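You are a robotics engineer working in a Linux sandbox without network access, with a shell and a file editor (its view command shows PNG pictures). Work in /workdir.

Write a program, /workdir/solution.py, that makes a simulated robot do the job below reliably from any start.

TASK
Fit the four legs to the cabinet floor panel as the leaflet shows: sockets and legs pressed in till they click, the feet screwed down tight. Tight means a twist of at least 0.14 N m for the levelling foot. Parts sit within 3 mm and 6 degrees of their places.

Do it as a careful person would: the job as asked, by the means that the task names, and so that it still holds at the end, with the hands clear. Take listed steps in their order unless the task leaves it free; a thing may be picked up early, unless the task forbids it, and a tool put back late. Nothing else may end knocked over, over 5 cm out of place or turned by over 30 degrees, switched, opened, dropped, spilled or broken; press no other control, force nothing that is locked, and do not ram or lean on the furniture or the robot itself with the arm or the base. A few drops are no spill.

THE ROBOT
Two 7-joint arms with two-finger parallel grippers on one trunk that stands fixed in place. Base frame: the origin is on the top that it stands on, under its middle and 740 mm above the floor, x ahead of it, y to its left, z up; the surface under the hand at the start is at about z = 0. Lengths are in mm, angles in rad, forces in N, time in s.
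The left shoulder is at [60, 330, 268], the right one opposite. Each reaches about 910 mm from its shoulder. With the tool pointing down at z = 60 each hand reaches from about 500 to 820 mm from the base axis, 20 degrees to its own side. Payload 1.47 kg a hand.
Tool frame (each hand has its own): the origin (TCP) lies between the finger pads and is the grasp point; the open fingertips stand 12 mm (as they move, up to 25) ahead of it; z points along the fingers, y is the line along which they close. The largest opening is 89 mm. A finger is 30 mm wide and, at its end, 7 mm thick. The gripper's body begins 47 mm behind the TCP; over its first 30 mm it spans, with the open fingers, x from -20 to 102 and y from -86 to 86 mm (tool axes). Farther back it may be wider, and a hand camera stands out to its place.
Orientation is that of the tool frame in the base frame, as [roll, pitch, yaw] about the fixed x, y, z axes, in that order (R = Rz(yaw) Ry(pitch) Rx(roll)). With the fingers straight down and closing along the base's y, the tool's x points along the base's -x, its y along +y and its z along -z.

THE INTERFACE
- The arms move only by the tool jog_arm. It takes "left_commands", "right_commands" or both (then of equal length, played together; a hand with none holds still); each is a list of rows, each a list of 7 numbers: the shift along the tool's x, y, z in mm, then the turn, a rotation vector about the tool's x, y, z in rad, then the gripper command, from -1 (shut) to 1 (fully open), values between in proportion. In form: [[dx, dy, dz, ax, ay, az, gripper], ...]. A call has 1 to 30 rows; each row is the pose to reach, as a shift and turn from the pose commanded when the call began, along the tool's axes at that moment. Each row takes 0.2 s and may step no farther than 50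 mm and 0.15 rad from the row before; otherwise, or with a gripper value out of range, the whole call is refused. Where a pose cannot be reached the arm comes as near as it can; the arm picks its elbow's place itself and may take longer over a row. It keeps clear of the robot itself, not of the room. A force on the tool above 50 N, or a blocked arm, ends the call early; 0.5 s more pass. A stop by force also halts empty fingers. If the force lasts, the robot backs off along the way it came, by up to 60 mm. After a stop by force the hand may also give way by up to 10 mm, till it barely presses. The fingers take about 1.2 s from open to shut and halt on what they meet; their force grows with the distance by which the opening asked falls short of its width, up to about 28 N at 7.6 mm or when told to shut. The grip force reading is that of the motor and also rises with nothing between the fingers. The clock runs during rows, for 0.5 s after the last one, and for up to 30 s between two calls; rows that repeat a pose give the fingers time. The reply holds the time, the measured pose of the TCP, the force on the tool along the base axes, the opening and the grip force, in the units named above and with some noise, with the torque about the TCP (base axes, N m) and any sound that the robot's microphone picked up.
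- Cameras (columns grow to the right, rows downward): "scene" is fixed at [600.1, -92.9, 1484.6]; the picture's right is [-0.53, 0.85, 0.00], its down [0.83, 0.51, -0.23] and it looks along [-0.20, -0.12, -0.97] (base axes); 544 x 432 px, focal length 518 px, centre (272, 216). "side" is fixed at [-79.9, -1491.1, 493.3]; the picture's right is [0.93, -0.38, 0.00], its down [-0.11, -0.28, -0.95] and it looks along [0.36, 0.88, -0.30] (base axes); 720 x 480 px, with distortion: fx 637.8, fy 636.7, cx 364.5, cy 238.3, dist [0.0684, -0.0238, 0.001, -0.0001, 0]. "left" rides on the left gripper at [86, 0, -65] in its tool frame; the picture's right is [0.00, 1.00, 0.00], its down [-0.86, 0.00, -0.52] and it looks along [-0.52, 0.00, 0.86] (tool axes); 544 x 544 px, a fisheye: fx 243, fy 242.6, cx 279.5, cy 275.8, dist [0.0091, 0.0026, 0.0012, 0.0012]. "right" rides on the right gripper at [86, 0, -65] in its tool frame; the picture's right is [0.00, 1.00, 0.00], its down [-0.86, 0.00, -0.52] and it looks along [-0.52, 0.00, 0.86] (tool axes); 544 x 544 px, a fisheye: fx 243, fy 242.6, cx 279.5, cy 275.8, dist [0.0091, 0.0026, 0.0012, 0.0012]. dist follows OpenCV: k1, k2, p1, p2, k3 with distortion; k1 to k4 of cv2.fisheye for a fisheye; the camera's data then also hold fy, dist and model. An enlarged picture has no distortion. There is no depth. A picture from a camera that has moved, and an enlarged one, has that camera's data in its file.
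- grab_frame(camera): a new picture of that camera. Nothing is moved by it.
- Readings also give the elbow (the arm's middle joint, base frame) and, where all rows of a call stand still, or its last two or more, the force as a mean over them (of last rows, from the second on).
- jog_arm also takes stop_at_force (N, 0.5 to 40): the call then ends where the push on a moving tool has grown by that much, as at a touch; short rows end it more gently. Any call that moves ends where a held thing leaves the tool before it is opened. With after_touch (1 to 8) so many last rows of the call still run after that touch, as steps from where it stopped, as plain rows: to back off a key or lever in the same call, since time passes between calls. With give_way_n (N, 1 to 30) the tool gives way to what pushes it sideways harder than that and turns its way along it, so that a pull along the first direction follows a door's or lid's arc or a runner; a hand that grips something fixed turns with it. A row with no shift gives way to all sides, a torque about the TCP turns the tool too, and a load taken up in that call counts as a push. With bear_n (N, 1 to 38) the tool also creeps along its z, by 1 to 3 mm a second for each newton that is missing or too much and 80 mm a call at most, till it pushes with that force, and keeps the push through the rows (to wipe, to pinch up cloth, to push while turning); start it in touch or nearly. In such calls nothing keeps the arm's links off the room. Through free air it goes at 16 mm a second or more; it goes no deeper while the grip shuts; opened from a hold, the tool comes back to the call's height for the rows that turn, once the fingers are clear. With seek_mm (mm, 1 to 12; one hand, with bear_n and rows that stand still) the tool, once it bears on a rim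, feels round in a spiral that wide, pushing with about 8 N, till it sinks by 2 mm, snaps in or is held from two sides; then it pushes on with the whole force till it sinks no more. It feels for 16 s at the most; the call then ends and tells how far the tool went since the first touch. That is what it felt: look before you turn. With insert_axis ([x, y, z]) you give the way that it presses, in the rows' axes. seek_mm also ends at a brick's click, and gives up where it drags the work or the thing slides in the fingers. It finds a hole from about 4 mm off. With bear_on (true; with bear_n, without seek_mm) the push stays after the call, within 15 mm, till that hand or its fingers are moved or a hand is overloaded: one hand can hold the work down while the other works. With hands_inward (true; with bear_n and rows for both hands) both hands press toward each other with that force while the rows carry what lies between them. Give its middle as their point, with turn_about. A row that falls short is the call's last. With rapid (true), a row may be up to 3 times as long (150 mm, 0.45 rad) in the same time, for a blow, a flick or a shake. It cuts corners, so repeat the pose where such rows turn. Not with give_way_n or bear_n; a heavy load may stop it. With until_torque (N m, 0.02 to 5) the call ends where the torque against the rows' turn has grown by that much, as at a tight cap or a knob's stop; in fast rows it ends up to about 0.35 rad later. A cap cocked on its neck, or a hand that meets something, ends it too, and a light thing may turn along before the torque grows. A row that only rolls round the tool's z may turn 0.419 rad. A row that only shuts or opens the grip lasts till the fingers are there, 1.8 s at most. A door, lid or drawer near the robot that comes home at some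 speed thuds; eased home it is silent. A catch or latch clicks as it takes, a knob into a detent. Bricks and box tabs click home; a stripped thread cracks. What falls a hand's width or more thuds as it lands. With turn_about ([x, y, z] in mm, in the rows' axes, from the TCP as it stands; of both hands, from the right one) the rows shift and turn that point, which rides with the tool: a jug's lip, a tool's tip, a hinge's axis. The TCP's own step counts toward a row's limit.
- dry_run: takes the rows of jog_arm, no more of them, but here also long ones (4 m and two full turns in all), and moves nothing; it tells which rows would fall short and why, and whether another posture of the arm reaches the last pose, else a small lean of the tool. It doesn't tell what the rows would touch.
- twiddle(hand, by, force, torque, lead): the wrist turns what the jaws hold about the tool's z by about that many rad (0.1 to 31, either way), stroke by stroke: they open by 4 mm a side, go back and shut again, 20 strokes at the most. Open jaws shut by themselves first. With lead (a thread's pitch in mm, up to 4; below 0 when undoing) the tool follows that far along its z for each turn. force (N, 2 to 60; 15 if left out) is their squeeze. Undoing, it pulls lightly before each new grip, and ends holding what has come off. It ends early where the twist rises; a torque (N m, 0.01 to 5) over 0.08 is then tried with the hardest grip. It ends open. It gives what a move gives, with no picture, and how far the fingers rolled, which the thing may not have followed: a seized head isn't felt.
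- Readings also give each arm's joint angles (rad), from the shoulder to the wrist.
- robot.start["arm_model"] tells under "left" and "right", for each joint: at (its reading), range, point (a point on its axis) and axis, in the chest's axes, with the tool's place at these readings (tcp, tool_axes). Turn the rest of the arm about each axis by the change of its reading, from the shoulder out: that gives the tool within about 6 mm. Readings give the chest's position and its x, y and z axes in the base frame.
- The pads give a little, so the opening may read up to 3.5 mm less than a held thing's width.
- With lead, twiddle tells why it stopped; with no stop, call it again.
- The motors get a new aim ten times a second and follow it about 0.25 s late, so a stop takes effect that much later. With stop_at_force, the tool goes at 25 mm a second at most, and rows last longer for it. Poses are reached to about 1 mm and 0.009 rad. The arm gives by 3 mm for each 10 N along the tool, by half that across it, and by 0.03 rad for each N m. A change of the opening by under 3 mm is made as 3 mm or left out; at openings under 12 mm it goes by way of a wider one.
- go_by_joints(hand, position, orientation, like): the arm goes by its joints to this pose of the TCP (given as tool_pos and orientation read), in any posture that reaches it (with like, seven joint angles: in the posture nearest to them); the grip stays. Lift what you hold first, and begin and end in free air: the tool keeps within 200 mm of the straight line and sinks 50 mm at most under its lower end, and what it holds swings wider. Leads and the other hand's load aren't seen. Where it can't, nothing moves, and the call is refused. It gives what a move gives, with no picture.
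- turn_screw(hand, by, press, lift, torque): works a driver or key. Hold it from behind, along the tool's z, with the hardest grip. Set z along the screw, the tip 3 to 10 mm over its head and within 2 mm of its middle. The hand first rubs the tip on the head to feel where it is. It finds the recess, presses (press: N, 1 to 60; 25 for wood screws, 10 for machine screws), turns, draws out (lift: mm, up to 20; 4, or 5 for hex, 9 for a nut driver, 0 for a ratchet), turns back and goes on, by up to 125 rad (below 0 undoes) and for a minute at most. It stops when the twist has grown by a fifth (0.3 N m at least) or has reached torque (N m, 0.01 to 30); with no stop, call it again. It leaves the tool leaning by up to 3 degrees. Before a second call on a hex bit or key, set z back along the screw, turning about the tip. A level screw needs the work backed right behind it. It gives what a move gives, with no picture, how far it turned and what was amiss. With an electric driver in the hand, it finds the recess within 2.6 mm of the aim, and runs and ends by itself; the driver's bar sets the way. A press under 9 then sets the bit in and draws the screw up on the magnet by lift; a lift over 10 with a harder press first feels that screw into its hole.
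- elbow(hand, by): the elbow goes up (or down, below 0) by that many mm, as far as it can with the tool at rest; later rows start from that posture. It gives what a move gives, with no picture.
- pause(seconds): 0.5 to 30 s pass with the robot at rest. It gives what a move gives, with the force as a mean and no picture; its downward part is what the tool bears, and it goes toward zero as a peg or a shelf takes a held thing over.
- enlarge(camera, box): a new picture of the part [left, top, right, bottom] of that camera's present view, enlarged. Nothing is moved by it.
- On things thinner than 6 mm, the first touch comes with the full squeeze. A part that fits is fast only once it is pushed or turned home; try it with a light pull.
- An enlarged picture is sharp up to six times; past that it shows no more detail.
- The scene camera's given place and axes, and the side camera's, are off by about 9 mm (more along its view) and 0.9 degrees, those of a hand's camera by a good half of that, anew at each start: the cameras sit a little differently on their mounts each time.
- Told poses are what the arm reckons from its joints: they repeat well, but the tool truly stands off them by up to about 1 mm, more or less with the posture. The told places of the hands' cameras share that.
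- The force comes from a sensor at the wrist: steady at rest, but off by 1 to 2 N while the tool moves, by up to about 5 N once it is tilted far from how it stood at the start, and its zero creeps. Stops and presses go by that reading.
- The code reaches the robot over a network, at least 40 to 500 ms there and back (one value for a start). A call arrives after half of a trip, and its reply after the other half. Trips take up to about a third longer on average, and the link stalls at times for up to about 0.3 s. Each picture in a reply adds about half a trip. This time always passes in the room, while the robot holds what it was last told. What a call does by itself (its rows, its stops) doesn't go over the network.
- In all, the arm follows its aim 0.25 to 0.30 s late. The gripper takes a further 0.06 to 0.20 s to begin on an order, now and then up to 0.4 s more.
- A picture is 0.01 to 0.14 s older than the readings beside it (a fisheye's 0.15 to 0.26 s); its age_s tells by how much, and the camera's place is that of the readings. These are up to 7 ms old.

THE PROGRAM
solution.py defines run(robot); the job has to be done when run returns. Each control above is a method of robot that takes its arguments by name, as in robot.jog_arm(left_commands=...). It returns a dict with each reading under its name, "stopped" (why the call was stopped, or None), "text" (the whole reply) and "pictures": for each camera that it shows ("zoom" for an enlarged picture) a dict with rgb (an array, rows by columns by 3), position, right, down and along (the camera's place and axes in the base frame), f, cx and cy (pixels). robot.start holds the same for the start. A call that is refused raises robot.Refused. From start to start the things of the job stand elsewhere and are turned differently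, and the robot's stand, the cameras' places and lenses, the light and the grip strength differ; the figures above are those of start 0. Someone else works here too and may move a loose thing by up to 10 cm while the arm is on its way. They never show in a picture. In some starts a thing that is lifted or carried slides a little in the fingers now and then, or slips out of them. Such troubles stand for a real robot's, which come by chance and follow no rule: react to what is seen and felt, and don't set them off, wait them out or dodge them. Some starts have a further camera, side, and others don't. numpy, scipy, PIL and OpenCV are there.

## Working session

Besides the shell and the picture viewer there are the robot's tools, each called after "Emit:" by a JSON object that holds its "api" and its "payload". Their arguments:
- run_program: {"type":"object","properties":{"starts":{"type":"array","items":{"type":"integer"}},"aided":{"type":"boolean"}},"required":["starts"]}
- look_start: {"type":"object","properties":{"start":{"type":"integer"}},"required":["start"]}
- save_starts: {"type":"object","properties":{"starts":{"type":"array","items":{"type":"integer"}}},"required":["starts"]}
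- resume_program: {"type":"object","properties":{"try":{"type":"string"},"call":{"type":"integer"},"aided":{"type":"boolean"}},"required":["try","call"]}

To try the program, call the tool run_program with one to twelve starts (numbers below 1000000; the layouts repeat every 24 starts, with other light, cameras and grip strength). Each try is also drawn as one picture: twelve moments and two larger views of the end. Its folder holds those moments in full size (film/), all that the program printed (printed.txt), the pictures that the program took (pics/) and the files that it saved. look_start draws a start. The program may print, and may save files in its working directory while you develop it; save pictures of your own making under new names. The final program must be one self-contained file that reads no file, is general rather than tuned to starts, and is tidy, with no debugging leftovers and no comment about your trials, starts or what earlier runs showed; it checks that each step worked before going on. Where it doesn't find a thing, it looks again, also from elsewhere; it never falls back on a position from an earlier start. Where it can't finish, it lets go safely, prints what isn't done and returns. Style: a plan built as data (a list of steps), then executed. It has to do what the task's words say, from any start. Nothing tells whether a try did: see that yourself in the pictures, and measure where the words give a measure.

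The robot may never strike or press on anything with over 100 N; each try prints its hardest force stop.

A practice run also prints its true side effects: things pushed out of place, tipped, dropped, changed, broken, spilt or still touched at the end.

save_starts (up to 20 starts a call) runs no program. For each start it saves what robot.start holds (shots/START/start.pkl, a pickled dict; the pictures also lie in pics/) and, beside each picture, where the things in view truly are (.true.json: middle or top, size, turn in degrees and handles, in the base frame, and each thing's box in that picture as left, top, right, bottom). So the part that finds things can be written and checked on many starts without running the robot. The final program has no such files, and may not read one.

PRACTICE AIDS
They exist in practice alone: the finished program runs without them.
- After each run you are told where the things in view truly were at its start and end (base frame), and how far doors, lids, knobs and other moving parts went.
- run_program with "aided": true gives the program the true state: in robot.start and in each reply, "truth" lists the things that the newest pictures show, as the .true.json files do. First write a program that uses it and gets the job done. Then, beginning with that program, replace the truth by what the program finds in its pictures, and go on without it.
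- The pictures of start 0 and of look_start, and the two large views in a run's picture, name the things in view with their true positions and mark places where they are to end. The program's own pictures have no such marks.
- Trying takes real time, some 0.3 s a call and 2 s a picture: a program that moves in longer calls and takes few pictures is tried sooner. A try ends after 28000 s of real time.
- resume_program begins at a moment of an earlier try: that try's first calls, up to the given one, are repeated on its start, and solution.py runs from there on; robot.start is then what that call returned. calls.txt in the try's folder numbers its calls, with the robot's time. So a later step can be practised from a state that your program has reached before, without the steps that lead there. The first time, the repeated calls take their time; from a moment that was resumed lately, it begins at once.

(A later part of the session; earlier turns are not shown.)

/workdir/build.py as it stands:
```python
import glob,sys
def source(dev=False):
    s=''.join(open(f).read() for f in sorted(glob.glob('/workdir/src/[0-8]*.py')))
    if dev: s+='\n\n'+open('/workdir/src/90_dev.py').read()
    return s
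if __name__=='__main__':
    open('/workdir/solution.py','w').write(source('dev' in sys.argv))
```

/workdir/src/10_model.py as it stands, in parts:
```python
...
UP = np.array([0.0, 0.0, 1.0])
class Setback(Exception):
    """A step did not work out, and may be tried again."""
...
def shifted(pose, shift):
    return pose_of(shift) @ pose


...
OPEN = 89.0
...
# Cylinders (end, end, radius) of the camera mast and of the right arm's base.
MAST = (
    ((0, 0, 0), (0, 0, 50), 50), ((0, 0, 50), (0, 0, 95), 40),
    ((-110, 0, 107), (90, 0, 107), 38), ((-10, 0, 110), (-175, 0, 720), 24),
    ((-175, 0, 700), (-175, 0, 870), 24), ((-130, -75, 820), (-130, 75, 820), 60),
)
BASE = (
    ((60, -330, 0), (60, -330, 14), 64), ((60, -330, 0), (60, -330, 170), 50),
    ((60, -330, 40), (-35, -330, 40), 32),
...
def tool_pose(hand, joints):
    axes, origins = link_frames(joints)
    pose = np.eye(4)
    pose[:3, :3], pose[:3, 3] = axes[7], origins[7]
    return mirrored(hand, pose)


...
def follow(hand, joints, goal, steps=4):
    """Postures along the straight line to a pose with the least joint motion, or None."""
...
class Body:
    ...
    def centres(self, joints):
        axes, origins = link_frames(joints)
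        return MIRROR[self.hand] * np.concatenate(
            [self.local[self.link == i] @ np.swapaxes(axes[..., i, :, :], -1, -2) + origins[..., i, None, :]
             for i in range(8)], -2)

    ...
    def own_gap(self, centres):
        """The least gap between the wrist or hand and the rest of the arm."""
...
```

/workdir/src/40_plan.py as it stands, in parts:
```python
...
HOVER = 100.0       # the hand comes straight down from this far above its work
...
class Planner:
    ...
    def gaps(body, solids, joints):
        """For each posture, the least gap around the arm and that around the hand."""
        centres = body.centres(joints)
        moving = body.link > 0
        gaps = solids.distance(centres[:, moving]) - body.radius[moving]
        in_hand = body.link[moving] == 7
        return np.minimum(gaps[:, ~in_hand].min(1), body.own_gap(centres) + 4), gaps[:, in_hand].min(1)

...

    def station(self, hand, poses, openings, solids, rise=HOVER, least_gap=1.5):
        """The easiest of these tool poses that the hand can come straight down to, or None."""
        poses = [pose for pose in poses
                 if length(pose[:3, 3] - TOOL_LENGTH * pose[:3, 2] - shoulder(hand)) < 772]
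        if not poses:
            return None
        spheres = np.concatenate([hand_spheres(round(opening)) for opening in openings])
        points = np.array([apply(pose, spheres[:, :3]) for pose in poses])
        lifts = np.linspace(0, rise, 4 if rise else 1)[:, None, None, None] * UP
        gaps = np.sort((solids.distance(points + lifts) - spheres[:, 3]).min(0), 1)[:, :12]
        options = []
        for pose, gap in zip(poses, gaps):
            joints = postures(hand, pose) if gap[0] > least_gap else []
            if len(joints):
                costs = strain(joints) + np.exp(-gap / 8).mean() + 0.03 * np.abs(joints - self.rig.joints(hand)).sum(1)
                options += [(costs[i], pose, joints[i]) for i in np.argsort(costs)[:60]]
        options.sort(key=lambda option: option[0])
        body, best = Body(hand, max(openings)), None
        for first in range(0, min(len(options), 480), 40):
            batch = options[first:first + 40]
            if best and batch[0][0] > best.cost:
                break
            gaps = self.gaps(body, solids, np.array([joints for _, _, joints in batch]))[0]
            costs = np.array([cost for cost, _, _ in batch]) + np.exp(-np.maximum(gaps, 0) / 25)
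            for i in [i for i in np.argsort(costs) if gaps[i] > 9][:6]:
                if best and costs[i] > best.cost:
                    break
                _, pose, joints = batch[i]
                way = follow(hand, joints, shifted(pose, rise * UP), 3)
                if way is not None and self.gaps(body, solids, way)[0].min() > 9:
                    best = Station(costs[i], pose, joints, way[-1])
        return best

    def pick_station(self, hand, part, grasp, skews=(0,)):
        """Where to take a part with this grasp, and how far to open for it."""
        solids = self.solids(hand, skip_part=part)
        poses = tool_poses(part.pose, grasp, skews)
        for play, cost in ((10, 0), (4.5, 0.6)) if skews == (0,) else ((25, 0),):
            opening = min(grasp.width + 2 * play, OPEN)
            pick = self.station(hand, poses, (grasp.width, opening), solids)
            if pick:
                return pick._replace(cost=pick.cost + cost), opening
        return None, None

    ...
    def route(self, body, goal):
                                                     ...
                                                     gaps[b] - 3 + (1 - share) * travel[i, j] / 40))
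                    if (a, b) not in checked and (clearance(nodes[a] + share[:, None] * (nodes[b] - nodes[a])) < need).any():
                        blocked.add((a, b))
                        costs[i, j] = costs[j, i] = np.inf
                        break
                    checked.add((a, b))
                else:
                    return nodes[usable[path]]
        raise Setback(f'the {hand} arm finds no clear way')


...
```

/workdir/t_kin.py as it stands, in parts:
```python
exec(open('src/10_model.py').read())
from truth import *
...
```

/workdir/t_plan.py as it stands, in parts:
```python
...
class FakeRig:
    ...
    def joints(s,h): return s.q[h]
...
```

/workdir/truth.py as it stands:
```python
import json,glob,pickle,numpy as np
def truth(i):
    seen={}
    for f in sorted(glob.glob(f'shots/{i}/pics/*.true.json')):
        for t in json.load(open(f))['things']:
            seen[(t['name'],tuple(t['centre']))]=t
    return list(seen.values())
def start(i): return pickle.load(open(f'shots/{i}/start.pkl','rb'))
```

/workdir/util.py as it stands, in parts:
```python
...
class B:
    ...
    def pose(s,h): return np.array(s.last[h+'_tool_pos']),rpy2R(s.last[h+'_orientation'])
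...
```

View /workdir/m1.png

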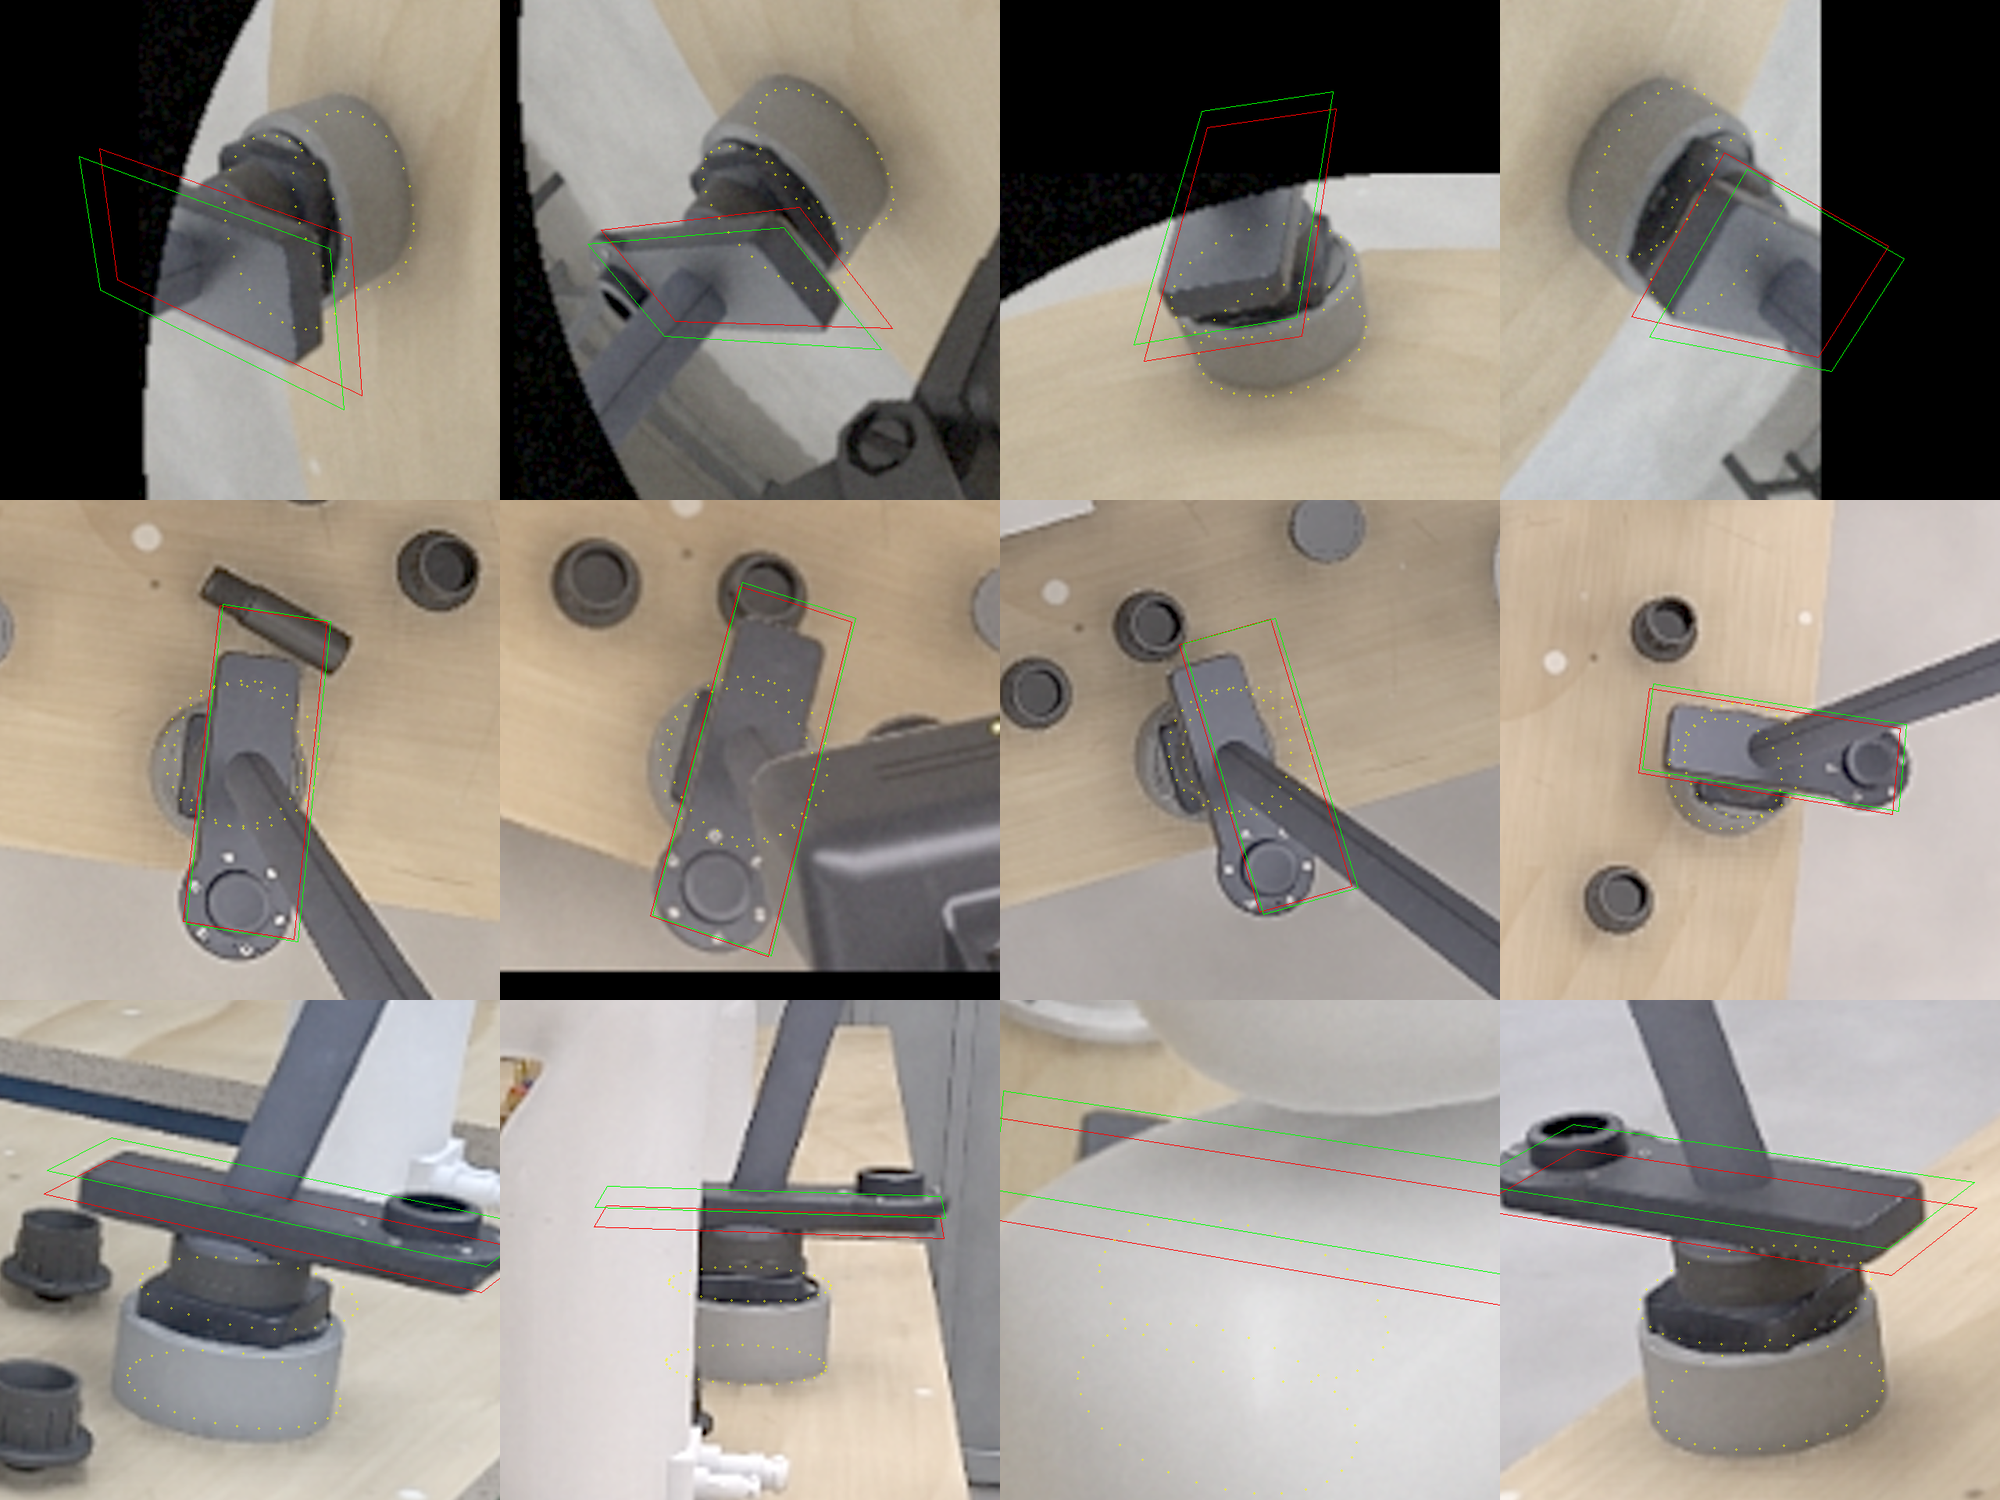

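```bash
cd /workdir && python3 - <<'E'
s=open('src/10_model.py').read()
old=s[s.index("MAST = ("):s.index("BASE = (")]
new='''MAST = (
    ((0, 0, 0), (0, 0, 58), 50), ((0, 0, 58), (0, 0, 90), 33),
    ((-90, -15, 96), (70, -15, 96), 14), ((-90, 15, 96), (70, 15, 96), 14),
    ((-88, 0, 84), (-88, 0, 125), 34), ((-8, 0, 105), (-175, 0, 720), 22),
    ((-175, 0, 700), (-175, 0, 870), 24), ((-130, -75, 820), (-130, 75, 820), 60),
)
'''
s=s.replace(old,new)
open('src/10_model.py','w').write(s)
s=open('src/40_plan.py').read()
s=s.replace('''    def station(self, hand, poses, openings, solids, rise=HOVER, least_gap=1.5):
        """The easiest of these tool poses that the hand can come straight down to, or None."""''','''    def station(self, hand, poses, openings, solids, rise=HOVER, slant=False, least_gap=1.5):
        """The easiest of these tool poses that the hand can come to, straight down or along its fingers; or None."""''')
s=s.replace('''        lifts = np.linspace(0, rise, 4 if rise else 1)[:, None, None, None] * UP
''','''        backs = np.array([rise * (-1.3 * pose[:3, 2] if slant else UP) for pose in poses])
        lifts = np.linspace(0, 1, 5 if rise else 1)[:, None, None, None] * backs[:, None]
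''')
s=s.replace("for pose, gap in zip(poses, gaps):","for pose, back, gap in zip(poses, backs, gaps):")
s=s.replace("options += [(costs[i], pose, joints[i]) for","options += [(costs[i], pose, back, joints[i]) for")
s=s.replace("np.array([joints for _, _, joints in batch])","np.array([option[3] for option in batch])").replace("np.array([cost for cost, _, _ in batch])","np.array([option[0] for option in batch])")
s=s.replace("""                _, pose, joints = batch[i]
                way = follow(hand, joints, shifted(pose, rise * UP), 3)""","""                _, pose, back, joints = batch[i]
                way = follow(hand, joints, shifted(pose, back), 3)""")
s=s.replace("""        for play, cost in ((10, 0), (4.5, 0.6)) if skews == (0,) else ((25, 0),):
            opening = min(grasp.width + 2 * play, OPEN)
            pick = self.station(hand, poses, (grasp.width, opening), solids)""","""        for play, slant, cost in ((10, False, 0), (4.5, False, 0.6), (6, True, 1)) if skews == (0,) else ((25, False, 0),):
            opening = min(grasp.width + 2 * play, OPEN)
            pick = self.station(hand, poses, (grasp.width, opening), solids, slant=slant)""")
s=s.replace("""        raise Setback(f'the {hand} arm finds no clear way')""","""        print('DBG',gaps[:8].round(),start.round(2),goal.round(2),self.gaps(body,solids,nodes[:2]),body.own_gap(body.centres(nodes[:2])),len(usable),len(blocked),tool_pose(hand,start)[:3,3].round(),tool_pose(hand,goal)[:3,3].round())
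        raise Setback(f'the {hand} arm finds no clear way')""")
open('src/40_plan.py','w').write(s)
E
export OMP_NUM_THREADS=1 OPENBLAS_NUM_THREADS=1; (python3 t_plan.py 2 8 10 12 > p1.txt & python3 t_plan.py 15 22 > p2.txt; wait); cat p1.txt p2.txt
```

```text
2 4s 44 [-1.9, -0.5] sR0(1.0) sL0(1.2) sL-30(1.7) sR-15(1.5) lR-45(1.0) lL-105*(2.9) lL-45(1.1) lL-45(1.1) lL-60(1.5) fL0(0.7) fL0(0.8) fL0(1.6) fL0(1.1)
8 3s 51 [-1.5, -0.5] sL0(1.2) sL0(1.1) sL-15(1.6) sR0(1.3) lL-45(1.2) lL60(1.3) lL-45(1.1) lL-45(2.8) fL0(0.8) fL0(0.8) fL0(2.7) fL0(2.7)
10 4s 43 [-1.5, -0.5] sR-15(1.4) sL0(1.1) sL-30(1.8) sR-15(1.4) lL-45(1.2) lL-105*(3.3) lL-45(1.4) lL-45(1.0) lR60(1.6) fL0(0.9) fL0(0.8) fL0(1.5) fL0(1.3)
DBG [ 51.  49.  51.  51.  49.  51.  29. -70.] [-2.89 -1.01 -0.98  2.77  2.3  -1.24 -0.42] [ 0.68 -1.02  0.11  2.8   0.1   1.35 -0.4 ] (array([50.78618622, 50.78618622]), array([53.85073853, 49.49601746])) [ 51.58388983 102.61538303] 87 240 [  15. -154.  139.] [ 201. -178.  222.]
12 6s 48 [0.2, -1.3] sR-15(1.4) sR0(1.1) sL-15(1.5) sR0(1.0) lR75(1.7) lL-45(1.5) lL-45(1.2) lR-45(1.2) fR0(0.7) fR0(1.0) fR0(3.0) FAIL the right arm finds no clear way fR15*(2.4) fR0(0.7)
DBG [51. 42. 51. 51. 51. 42. 42. 42.] [-0.17  1.06  0.26  1.    0.34  0.41 -0.79] [ 1.01  0.15  0.18  2.14 -0.52  1.11 -0.88] (array([50.78618622, 50.78618622]), array([94.49854279, 58.64857483])) [173.16651192 172.76443186] 86 240 [ 896. -323.  144.] [306.  34. 142.]
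15 26s 72 [0.0, -1.7] sL0(1.0) sL-45(2.3) sR0(1.4) sR0(1.0) lL-45(1.3) lR-60(1.7) lR-45(1.1) lR105*(2.5) lR-45(1.1) fL0(1.0) fR-30*(21.3) fR-15*(20.9) fR45*(21.3) FAIL the right arm finds no clear way fR60*(1.9) fR0(1.0) fR60*(2.0) fR0(0.9)
DBG [51. 38. 51. 51. 51. 38. 38. 38.] [-0.8  -0.8   0.    2.45  0.    1.49  0.  ] [ 2.58  0.3   0.07  2.01 -0.55  1.47 -0.55] (array([50.7861557 , 38.33444214]), array([228.10719299,  89.34049225])) [166.46424297 173.03968587] 322 240 [234. 510. 313.] [-217.   43.  140.]
DBG [51. 38. 51. 51. 51. 38. 38. 38.] [-0.8  -0.8   0.    2.45  0.    1.49  0.  ] [ 2.58  0.3   0.07  2.01 -0.55  1.47 -0.55] (array([50.7861557 , 38.33444214]), array([228.10719299,  89.34049225])) [166.46424297 173.03968587] 306 240 [234. 510. 313.] [-217.   43.  140.]
DBG [ -88.   17.  -88. -145. -218.   17.  -21.  -10.] [-0.5  -0.8   0.    2.45  0.    1.49  0.  ] [ 1.55 -0.01 -0.05  2.37  0.28  0.59  2.27] (array([-80.35656738,  17.17935181]), array([-87.56152344,  23.11888885])) [166.46424297 102.60830055] 9 14 [ 280. -450.  313.] [ 74. 140. 147.]
DBG [14. 33. 14.  4. 18. 33. 28. 36.] [-0.42 -0.75  0.97  2.73 -2.42 -1.03 -1.6 ] [ 0.89  0.64  0.43  2.01 -2.63  1.22  2.66] (array([13.87403701, 33.08709717]), array([17.24957275, 55.00043793])) [  9.87403701 102.76605076] 35 240 [ 163. -172.  128.] [351. 293. 159.]
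DBG [ 14.   9.  14.   4.  19.   9. -19. -50.] [-0.42 -0.75  0.97  2.73 -2.42 -1.03 -1.6 ] [ 0.27  0.31  0.01  2.07  0.77  0.45 -1.32] (array([13.87403701,  9.1362915 ]), array([17.24957275, 80.85877991])) [  9.87403701 167.45059832] 36 200 [ 163. -172.  128.] [ 617. -142.  133.]
DBG [ 14.   9.  14.   4.  19.   9. -19. -50.] [-0.42 -0.75  0.97  2.73 -2.42 -1.03 -1.6 ] [ 0.27  0.31  0.01  2.07  0.77  0.45 -1.32] (array([13.87403701,  9.1362915 ]), array([17.24957275, 80.85877991])) [  9.87403701 167.45059832] 32 210 [ 163. -172.  128.] [ 617. -142.  133.]
22 17s 37 [-0.8, -0.5] sL-45(3.2) FAIL the left arm finds no clear way sL-45(3.3) FAIL the left arm finds no clear way sR-15(1.6) FAIL the right arm finds no clear way sL0(1.0) lL-120*(3.0) lR90(5.5) FAIL the right arm finds no clear way lR-60(1.7) FAIL the right arm finds no clear way lR-60(1.7) FAIL the right arm finds no clear way lL-45(1.2) fL0(1.3) fL0(0.7) fR0(1.3) fL0(0.8)
```

```bash
cd /workdir; ls; ls src; wc -l src/*.py; cat build.py; cat src/10_model.py
```

```text
ba2.py
ba_test.py
build.py
cam.py
kin.py
m1.png
m2.png
m3.png
m4.png
maps.png
maps.py
meas.py
montage.py
ov.py
ov2.py
p1.txt
p2.txt
pics
runs
shots
solution.py
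src
start0
stats1.py
t_dbg.py
t_kin.py
t_mast.py
t_parts.py
t_plan.py
t_world.py
truth.py
util.py
worlds.pkl
10_model.py
20_vision.py
30_parts.py
40_plan.py
  461 src/10_model.py
  341 src/20_vision.py
  147 src/30_parts.py
  343 src/40_plan.py
 1292 total
import glob,sys
def source(dev=False):
    s=''.join(open(f).read() for f in sorted(glob.glob('/workdir/src/[0-8]*.py')))
    if dev: s+='\n\n'+open('/workdir/src/90_dev.py').read()
    return s
if __name__=='__main__':
    open('/workdir/solution.py','w').write(source('dev' in sys.argv))
"""Fit four sockets, four legs and four levelling feet to a cabinet floor panel.

The hand cameras find the bench, the leaflet, the panel and the parts, and are
calibrated on the panel. Arm moves are planned against that model. Lengths are
in mm, angles in rad; a pose is a 4 x 4 matrix in the base frame.
"""

import itertools
import re
from collections import namedtuple
from functools import lru_cache

import cv2
import numpy as np
from scipy import ndimage
from scipy.optimize import linear_sum_assignment
from scipy.sparse import csgraph
from scipy.spatial.transform import Rotation

# ---------------------------------------------------------------- the things

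BENCH = (1400.0, 900.0)
LEAFLET = (420.0, 193.0, 265.0)
PANEL = (450.0, 264.0, 18.0)
HOLES = np.array([[175.0, 85, 18], [-175, 85, 18], [-175, -85, 18], [175, -85, 18]])
HOLE_RADIUS = 10.0

# A part is a stack of cylinders (from, to, radius) along its own z, which
# points up once it is fitted.
SHAPES = {
    'socket': ((0, 12, 9.75), (12, 17, 29.0), (17, 44, 20.8)),
    'leg': ((0, 75.5, 16.3), (75.5, 101, 14.3), (101, 105, 13.0)),
    'foot': ((0, 28, 19.5), (28, 40, 28.5)),
}
# Elevations of that axis at which a part can rest; the usual one comes first.
RESTS = {
    'socket': np.radians([90, -90, -17.5, 58]),
    'leg': np.radians([0, 90, -90]),
    'foot': np.radians([90, -90, 17.8]),
}
# Held from its upper end, then from its lower end: the width between the pads
# and the place along the axis that the fingertips reach.
GRIPS = {
    'socket': ((42.0, 20.0), (58.0, 26.0)),
    'leg': ((32.5, 38.0), (32.5, 72.0)),
    'foot': ((57.0, 17.0), (39.0, 25.0)),
}
# Height of a part's lower end over the bench: at first touch, and when home.
ENTRY = {'socket': 18.0, 'leg': 50.0, 'foot': 128.0}
SEAT = {'socket': 6.0, 'leg': 23.0, 'foot': 101.0}
THREAD_START = 110.0
THREAD_PITCH = 3.0
TIGHT = 0.25

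UP = np.array([0.0, 0.0, 1.0])


class Setback(Exception):
    """A step did not work out, and may be tried again."""


# ------------------------------------------------------------------ geometry

def pose_of(position=(0, 0, 0), turn=(0, 0, 0)):
    """The pose with this position and this rotation vector."""
    pose = np.eye(4)
    pose[:3, :3] = cv2.Rodrigues(np.array(turn, float))[0]
    pose[:3, 3] = position
    return pose


def flat_pose(x, y, yaw):
    return pose_of((x, y, 0), (0, 0, yaw))


def inverse(pose):
    return np.linalg.inv(pose)


def apply(pose, points):
    return np.asarray(points, float) @ pose[:3, :3].T + pose[:3, 3]


def shifted(pose, shift):
    return pose_of(shift) @ pose


def turn_of(matrix):
    return Rotation.from_matrix(matrix[:3, :3]).as_rotvec()


def yaw_of(pose):
    """Heading of a pose whose y axis is level."""
    return np.arctan2(-pose[0, 1], pose[1, 1])


def length(vectors):
    return np.linalg.norm(vectors, axis=-1)


def axis_turns(axis, angles):
    """Rotation matrices about coordinate axis 0, 1 or 2."""
    i, j = (axis + 1) % 3, (axis + 2) % 3
    turns = np.zeros(np.shape(angles) + (3, 3))
    turns[..., axis, axis] = 1
    turns[..., i, i] = turns[..., j, j] = np.cos(angles)
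    turns[..., j, i] = np.sin(angles)
    turns[..., i, j] = -turns[..., j, i]
    return turns


def resting_pose(kind, rest, xy, yaw, floor):
    """Pose of a part that rests on a level surface with its middle over xy."""
    elevation = RESTS[kind][rest]
    low = min(end * np.sin(elevation) - radius * np.cos(elevation)
              for *ends, radius in SHAPES[kind] for end in ends)
    back = SHAPES[kind][-1][1] / 2 * np.cos(elevation)
    return flat_pose(*xy, yaw) @ pose_of((-back, 0, floor - low), (0, np.pi / 2 - elevation, 0))


class Part:
    """A loose part; distance is that from which it was seen."""

    def __init__(self, kind, rest, pose, distance=0.0):
        self.kind, self.rest, self.pose, self.distance = kind, rest, pose, distance
        self.shape = SHAPES[kind]
        self.failures = 0

    @property
    def middle(self):
        return apply(self.pose, (0, 0, self.shape[-1][1] / 2))

    @property
    def standing(self):
        return abs(self.pose[2, 2]) > 0.99


# ----------------------------------------------------------------- the robot

HANDS = ('left', 'right')
OTHER = {'left': 'right', 'right': 'left'}
OPEN = 89.0
# The model is that of the right arm; the left arm is its mirror image.
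MIRROR = {'left': np.array([1.0, -1, 1]), 'right': np.ones(3)}
SHOULDER = np.array([60.0, -330, 268])
OFFSETS = np.array([[0, 0, 0], [0, 0, 0], [0, -293, 0], [52.5, 0, 0],
                    [77.5, -342.5, 0], [0, 0, 0], [76, 97, 0]])
TWISTS = axis_turns(0, np.array([0, -1, 1, 1, 1, 1, -1]) * np.pi / 2)
SENSE = np.array([1, 1, 1, -1, 1, 1, 1])
ZERO = np.array([0, 0, 0, np.pi, 0, 0, 0])
TOOL_LENGTH = 149.8
LOWER = np.array([-3.054, -2.025, -3.054, -0.052, -3.054, -1.658, -3.054])
UPPER = np.array([3.054, 2.059, 3.054, 3.159, 3.054, 3.107, 3.054])

# Capsules (link, end, end, radius) around the links.
LINKS = (
    (0, (0, 0, -110), (0, 0, 0), 52), (0, (0, 0, 0), (0, 45, 0), 52),
    (1, (0, 0, 85), (0, -115, 85), 52), (1, (0, -120, 85), (0, -120, 0), 50),
    (1, (0, -120, 0), (0, -210, 0), 47),
    (2, (0, 0, -90), (52, 0, 0), 48), (2, (52, 0, 0), (52, -30, 0), 45),
    (3, (0, 0, 70), (77, -60, 70), 44), (3, (77, -70, 70), (77, -70, 0), 42),
    (3, (77, -70, 0), (77, -170, 0), 41),
    (4, (0, 0, -170), (0, 60, -70), 35), (4, (0, 62, -70), (0, 62, 0), 38),
    (5, (0, 0, -30), (0, 0, 10), 42), (5, (0, 0, 10), (76, -15, 0), 42),
    (5, (76, -20, 0), (76, 70, 0), 42),
    (6, (0, 0, -30), (0, 0, 20), 42),
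)
# Cylinders (end, end, radius) of the camera mast and of the right arm's base.
MAST = (
    ((0, 0, 0), (0, 0, 58), 50), ((0, 0, 58), (0, 0, 90), 33),
    ((-90, -15, 96), (70, -15, 96), 14), ((-90, 15, 96), (70, 15, 96), 14),
    ((-88, 0, 84), (-88, 0, 125), 34), ((-8, 0, 105), (-175, 0, 720), 22),
    ((-175, 0, 700), (-175, 0, 870), 24), ((-130, -75, 820), (-130, 75, 820), 60),
)
BASE = (
    ((60, -330, 0), (60, -330, 14), 64), ((60, -330, 0), (60, -330, 170), 50),
    ((60, -330, 40), (-35, -330, 40), 32),
)


def shoulder(hand):
    return SHOULDER * MIRROR[hand]


def mirrored(hand, pose):
    flip = np.append(MIRROR[hand], 1)
    return pose * flip * flip[:, None]


def link_frames(joints):
    """Axes and origins of the seven links and the tool, for any batch of postures."""
    spins = axis_turns(2, np.asarray(joints) * SENSE + ZERO)
    axes, origin = np.eye(3), np.zeros(spins.shape[:-3] + (3,)) + SHOULDER
    all_axes, origins = [], []
    for i in range(7):
        origin = origin + axes @ OFFSETS[i]
        axes = axes @ TWISTS[i] @ spins[..., i, :, :]
        all_axes.append(axes)
        origins.append(origin)
    return (np.stack(all_axes + [axes], -3),
            np.stack(origins + [origin + TOOL_LENGTH * axes[..., 2]], -2))


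def tool_pose(hand, joints):
    axes, origins = link_frames(joints)
    pose = np.eye(4)
    pose[:3, :3], pose[:3, 3] = axes[7], origins[7]
    return mirrored(hand, pose)


def jacobian(axes, origins):
    """Tool speed for each joint's; shifts are in units of 300 mm."""
    spin = axes[..., :7, :, 2] * SENSE[:, None]
    shift = np.cross(spin, origins[..., 7:, :] - origins[..., :7, :]) / 300
    return np.swapaxes(np.concatenate([shift, spin], -1), -1, -2)


def postures(hand, pose, spare=0.08):
    """Postures that reach a pose, solved in closed form for many last joint angles."""
    pose = mirrored(hand, pose)
    t7 = np.arange(-2.96, 2.97, 0.08)
    wrist = pose[:3, :3] @ axis_turns(2, -t7) @ TWISTS[6].T
    span = pose[:3, 3] - TOOL_LENGTH * pose[:3, 2] - wrist @ OFFSETS[6] - SHOULDER
    upper, crank, knee, fore = -OFFSETS[2, 1], OFFSETS[3, 0], OFFSETS[4, 0], -OFFSETS[4, 1]
    m, n = crank * knee - upper * fore, crank * fore + upper * knee
    found = []
    with np.errstate(invalid='ignore', divide='ignore'):
        excess = (span ** 2).sum(1) - upper ** 2 - crank ** 2 - knee ** 2 - fore ** 2
        t4 = np.arctan2(n, m) - np.arccos(excess / 2 / np.hypot(m, n))
        c, s = np.cos(t4)[:, None], np.sin(t4)[:, None]
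        a, b = crank + knee * c + fore * s, upper + knee * s - fore * c
        dx, dy = (span * wrist[..., 0]).sum(1), (span * wrist[..., 1]).sum(1)
        for bend in (1, -1):
            t6 = np.arctan2(dx, dy) + bend * np.arccos((a * s - b * c)[:, 0] / np.hypot(dx, dy))
            z5 = wrist[..., 0] * np.sin(t6)[:, None] + wrist[..., 1] * np.cos(t6)[:, None]
            x3 = (c * span + b * z5) / (a * c + b * s)
            z3 = (s * span - a * z5) / (a * c + b * s)
            y3 = np.cross(z3, x3)
            t5 = np.arctan2((wrist[..., 2] * (c * x3 + s * z3)).sum(1), (wrist[..., 2] * y3).sum(1))
            t6 = (t6 + np.pi) % (2 * np.pi) - np.pi
            for k in (1, -1):
                t1, t2 = np.arctan2(k * z3[:, 1], k * z3[:, 0]), k * np.arccos(z3[:, 2])
                t3 = np.arctan2(k * y3[:, 2], -k * x3[:, 2])
                found.append((np.stack([t1, t2, t3, t4, t5, t6, t7], 1) - ZERO) * SENSE)
    found = np.concatenate(found)
    return found[((found > LOWER + spare) & (found < UPPER - spare)).all(1)]


def follow(hand, joints, goal, steps=4):
    """Postures along the straight line to a pose with the least joint motion, or None."""
    start = mirrored(hand, tool_pose(hand, joints))
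    goal = mirrored(hand, goal)
    turn = turn_of(goal[:3, :3] @ start[:3, :3].T)
    way = [np.asarray(joints, float)]
    for share in np.arange(1, steps + 1) / steps:
        position = start[:3, 3] + share * (goal[:3, 3] - start[:3, 3])
        facing = pose_of(turn=turn * share)[:3, :3] @ start[:3, :3]
        joints = way[-1]
        for _ in range(6):
            axes, origins = link_frames(joints)
            error = np.append((position - origins[7]) / 300, np.cross(axes[7].T, facing.T).sum(0) / 2)
            if length(error) < 1e-3:
                break
            rates = jacobian(axes, origins)
            joints = joints + rates.T @ np.linalg.solve(rates @ rates.T + 1e-4 * np.eye(6), error)
        else:
            return None
        if (joints < LOWER + 0.03).any() or (joints > UPPER - 0.03).any():
            return None
        way.append(joints)
    return np.array(way)


def beads(start, end, radius):
    """Spheres (x, y, z, radius) that fill a capsule."""
    count = 1 + int(np.ceil(length(np.subtract(end, start)) / radius))
    return np.c_[np.linspace(start, end, count), np.full(count, radius)]


def fingertip(opening):
    """How far the fingertips stand ahead of the TCP."""
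    return np.interp(opening, (33, 42, 58, 75, 89), (24.5, 23.5, 21.5, 17.5, 12))


@lru_cache(maxsize=None)
def hand_spheres(opening):
    """Spheres that fill the gripper and its camera, in the tool frame."""
    tip, pad = fingertip(opening), opening / 2
    knuckle = (0, np.interp(opening, (0, 33, 58, 89), (42, 57, 67, 77)),
               np.interp(opening, (0, 33, 58, 89), (-42, -48, -55, -68)))
    half = np.concatenate([
        beads((-12, pad + 4, tip - 4), (12, pad + 4, tip - 4), 4.5)[::2],
        *(beads((-9, pad + 7, tip - back), (9, pad + 7, tip - back), 7.5)[::3] for back in (12, 23, 34)),
        beads((0, pad + 12, tip - 45), knuckle, 12), beads(knuckle, (0, 45, -82), 12)[1:],
        [(x, y, -60, 16) for x in (-10, 10) for y in (12, 36)], [(0, 24, -90, 32), (0, 10, -120, 39)]])
    middle = [(-40, 0, -100, 23), (91, 0, -77, 22), (68, 0, -99, 11), (48, 0, -112, 11)]
    return np.concatenate([half, half * (1, -1, 1, 1), middle])


def part_spheres(shape, pose):
    """Spheres that fill a part."""
    spheres = []
    for low, high, radius in shape:
        size = min(radius, max((high - low) / 2, 6))
        if size > 0.6 * radius:
            inset = min(radius, (high - low) / 2)
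            spheres += list(beads((0, 0, low + inset), (0, 0, high - inset), radius))
        else:
            spheres += [((radius - size) * np.cos(a), (radius - size) * np.sin(a), (low + high) / 2, size)
                        for a in np.arange(10) * np.pi / 5]
    spheres = np.array(spheres, float)
    return np.c_[apply(pose, spheres[:, :3]), spheres[:, 3]]


class Body:
    """Spheres that fill one arm, its hand and the load in it."""

    def __init__(self, hand, opening=OPEN, load=None):
        groups = [(link, beads(*capsule)) for link, *capsule in LINKS]
        groups.append((7, hand_spheres(round(opening))))
        if load is not None:
            groups.append((7, load))
        self.hand = hand
        self.link = np.concatenate([np.full(len(spheres), link) for link, spheres in groups])
        spheres = np.concatenate([spheres for _, spheres in groups])
        self.local, self.radius = spheres[:, :3], spheres[:, 3]

    def centres(self, joints):
        axes, origins = link_frames(joints)
        return MIRROR[self.hand] * np.concatenate(
            [self.local[self.link == i] @ np.swapaxes(axes[..., i, :, :], -1, -2) + origins[..., i, None, :]
             for i in range(8)], -2)

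    def spheres(self, joints):
        return np.c_[self.centres(joints), self.radius]

    def own_gap(self, centres):
        """The least gap between the wrist or hand and the rest of the arm."""
        gaps = []
        for far, near in ((self.link >= 5, self.link <= 2),
                          ((self.link == 7) & (self.local[:, 0] > 60), (self.link == 3) | (self.link == 4))):
            a, b = centres[:, far], centres[:, near]
            square = (a * a).sum(2)[:, :, None] + (b * b).sum(2)[:, None] - 2 * a @ np.swapaxes(b, 1, 2)
            gaps.append((np.sqrt(np.abs(square)) - self.radius[far, None] - self.radius[near]).min((1, 2)))
        return np.minimum(*gaps)


# ----------------------------------------------------------------- the scene

def planes(pose, rows):
    """A convex solid as six planes (normal, offset), given in the frame of a pose."""
    rows = np.array(list(rows) + [rows[0]] * (6 - len(rows)), float)
    rows /= length(rows[:, :3])[:, None]
    normals = rows[:, :3] @ pose[:3, :3].T
    return np.c_[normals, rows[:, 3] + normals @ pose[:3, 3]]


def cylinders_of(shape, pose):
    return [(apply(pose, (0, 0, low)), apply(pose, (0, 0, high)), radius) for low, high, radius in shape]


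def fixed_cylinders():
    return list(MAST) + [(MIRROR[hand] * start, MIRROR[hand] * end, radius)
                         for hand in HANDS for start, end, radius in BASE]


class Solids:
    """Convex solids, cylinders and spheres to keep clear of."""

    def __init__(self, convex, cylinders, spheres):
        self.planes = np.concatenate(convex).astype(np.float32)
        starts, ends, radii = (np.array(column, np.float32) for column in zip(*cylinders))
        self.middles, self.radii = (starts + ends) / 2, radii
        self.halves = length(ends - starts) / 2
        self.axes = (ends - starts) / (2 * self.halves[:, None])
        self.spheres = spheres.astype(np.float32)

    def distance(self, points, reach=120.0):
        """Distance of each point from the nearest solid; exact only within reach."""
        shape = points.shape[:-1]
        points = points.reshape(-1, 3).astype(np.float32)
        low, high = points.min(0) - reach, points.max(0) + reach
        sides = self.planes[:, :3] @ points.T - self.planes[:, 3:]
        least = sides.reshape(-1, 6, len(points)).max(1).min(0)

        def squares(centres):
            return np.abs((centres * centres).sum(1)[:, None] + (points * points).sum(1) - 2 * centres @ points.T)

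        size = (self.halves + self.radii)[:, None]
        near = ((self.middles + size > low) & (self.middles - size < high)).all(1)
        if near.any():
            along = self.axes[near] @ points.T - (self.axes[near] * self.middles[near]).sum(1)[:, None]
            out = np.sqrt(np.abs(squares(self.middles[near]) - along ** 2)) - self.radii[near, None]
            over = np.abs(along) - self.halves[near, None]
            gaps = np.where((out > 0) & (over > 0), np.sqrt(out * out + over * over), np.maximum(out, over))
            least = np.minimum(least, gaps.min(0))
        near = ((self.spheres[:, :3] > low - 50) & (self.spheres[:, :3] < high + 50)).all(1)
        if near.any():
            gaps = np.sqrt(squares(self.spheres[near, :3])) - self.spheres[near, 3:]
            least = np.minimum(least, gaps.min(0))
        return least.reshape(shape)


class Scene:
    """What is known of the room. The y axes of bench and leaflet point to the wall."""

    def __init__(self):
        self.bench = self.leaflet = self.panel = None
        self.loose = []
        self.clutter = []
        self.fitted = [[] for _ in HOLES]

    def hole_pose(self, hole, height=0.0):
        return self.panel @ pose_of((*HOLES[hole, :2], height))

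    def stack(self, hole):
        """The shape of what stands out of a hole."""
        return tuple((max(low + SEAT[kind], PANEL[2]), high + SEAT[kind], radius)
                     for kind in self.fitted[hole] for low, high, radius in SHAPES[kind]
                     if high + SEAT[kind] > PANEL[2])

    def inset(self, thing, size, points):
        """How far points lie inside the outline of the bench or the panel."""
        local = apply(inverse(thing), points)[..., :2]
        return (np.array(size[:2]) / 2 - np.abs(local)).min(-1)

    def floor(self, point):
        return PANEL[2] if self.inset(self.panel, PANEL, point) > 0 else 0.0

    def leaflet_corners(self):
        width, depth, height = LEAFLET
        return apply(self.leaflet, [(side * width / 2, y, z) for side in (-1, 1)
                                    for y, z in ((-depth / 2, 0), (depth / 2, 0), (30, height))])

    def solids(self, spheres=np.zeros((0, 4)), skip_part=None, skip_hole=None):
        end, wall = BENCH[0] / 2, BENCH[1] / 2
        width, depth, height = LEAFLET
        convex = [
            planes(np.eye(4), [(0, 0, 1, 0)]),
            planes(self.bench, [(0, -1, 0, 25 - wall)]),
            # The shelf on the wall, with its brackets.
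            planes(self.bench, [(0, -1, 0, 300 - wall), (0, -0.72, -1, -0.72 * wall - 520)]),
            # Whatever stands beyond the ends of the bench.
            planes(self.bench, [(-1, 0, 0, -end - 200), (0, 0, 1, 520)]),
            planes(self.bench, [(1, 0, 0, -end - 200), (0, 0, 1, 520)]),
            planes(self.leaflet, [(1, 0, 0, width / 2 + 12), (-1, 0, 0, width / 2 + 12), (0, 0, 1, height + 10),
                                  (0, -1, 0.46, depth / 2 + 12), (0, 1, 0, depth / 2 + 12)]),
            planes(self.panel, [(1, 0, 0, PANEL[0] / 2), (-1, 0, 0, PANEL[0] / 2), (0, 1, 0, PANEL[1] / 2),
                                (0, -1, 0, PANEL[1] / 2), (0, 0, 1, PANEL[2])]),
        ]
        cylinders = [(start, end, radius + 4) for start, end, radius in fixed_cylinders()]
        cylinders += [((*xy, 0), (*xy, 75), 55) for xy in self.clutter]
        for part in self.loose:
            if part is not skip_part:
                cylinders += cylinders_of(part.shape, part.pose)
        for hole in range(len(HOLES)):
            if hole != skip_hole:
                cylinders += cylinders_of(self.stack(hole), self.hole_pose(hole))
        return Solids(convex, cylinders, spheres)
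```

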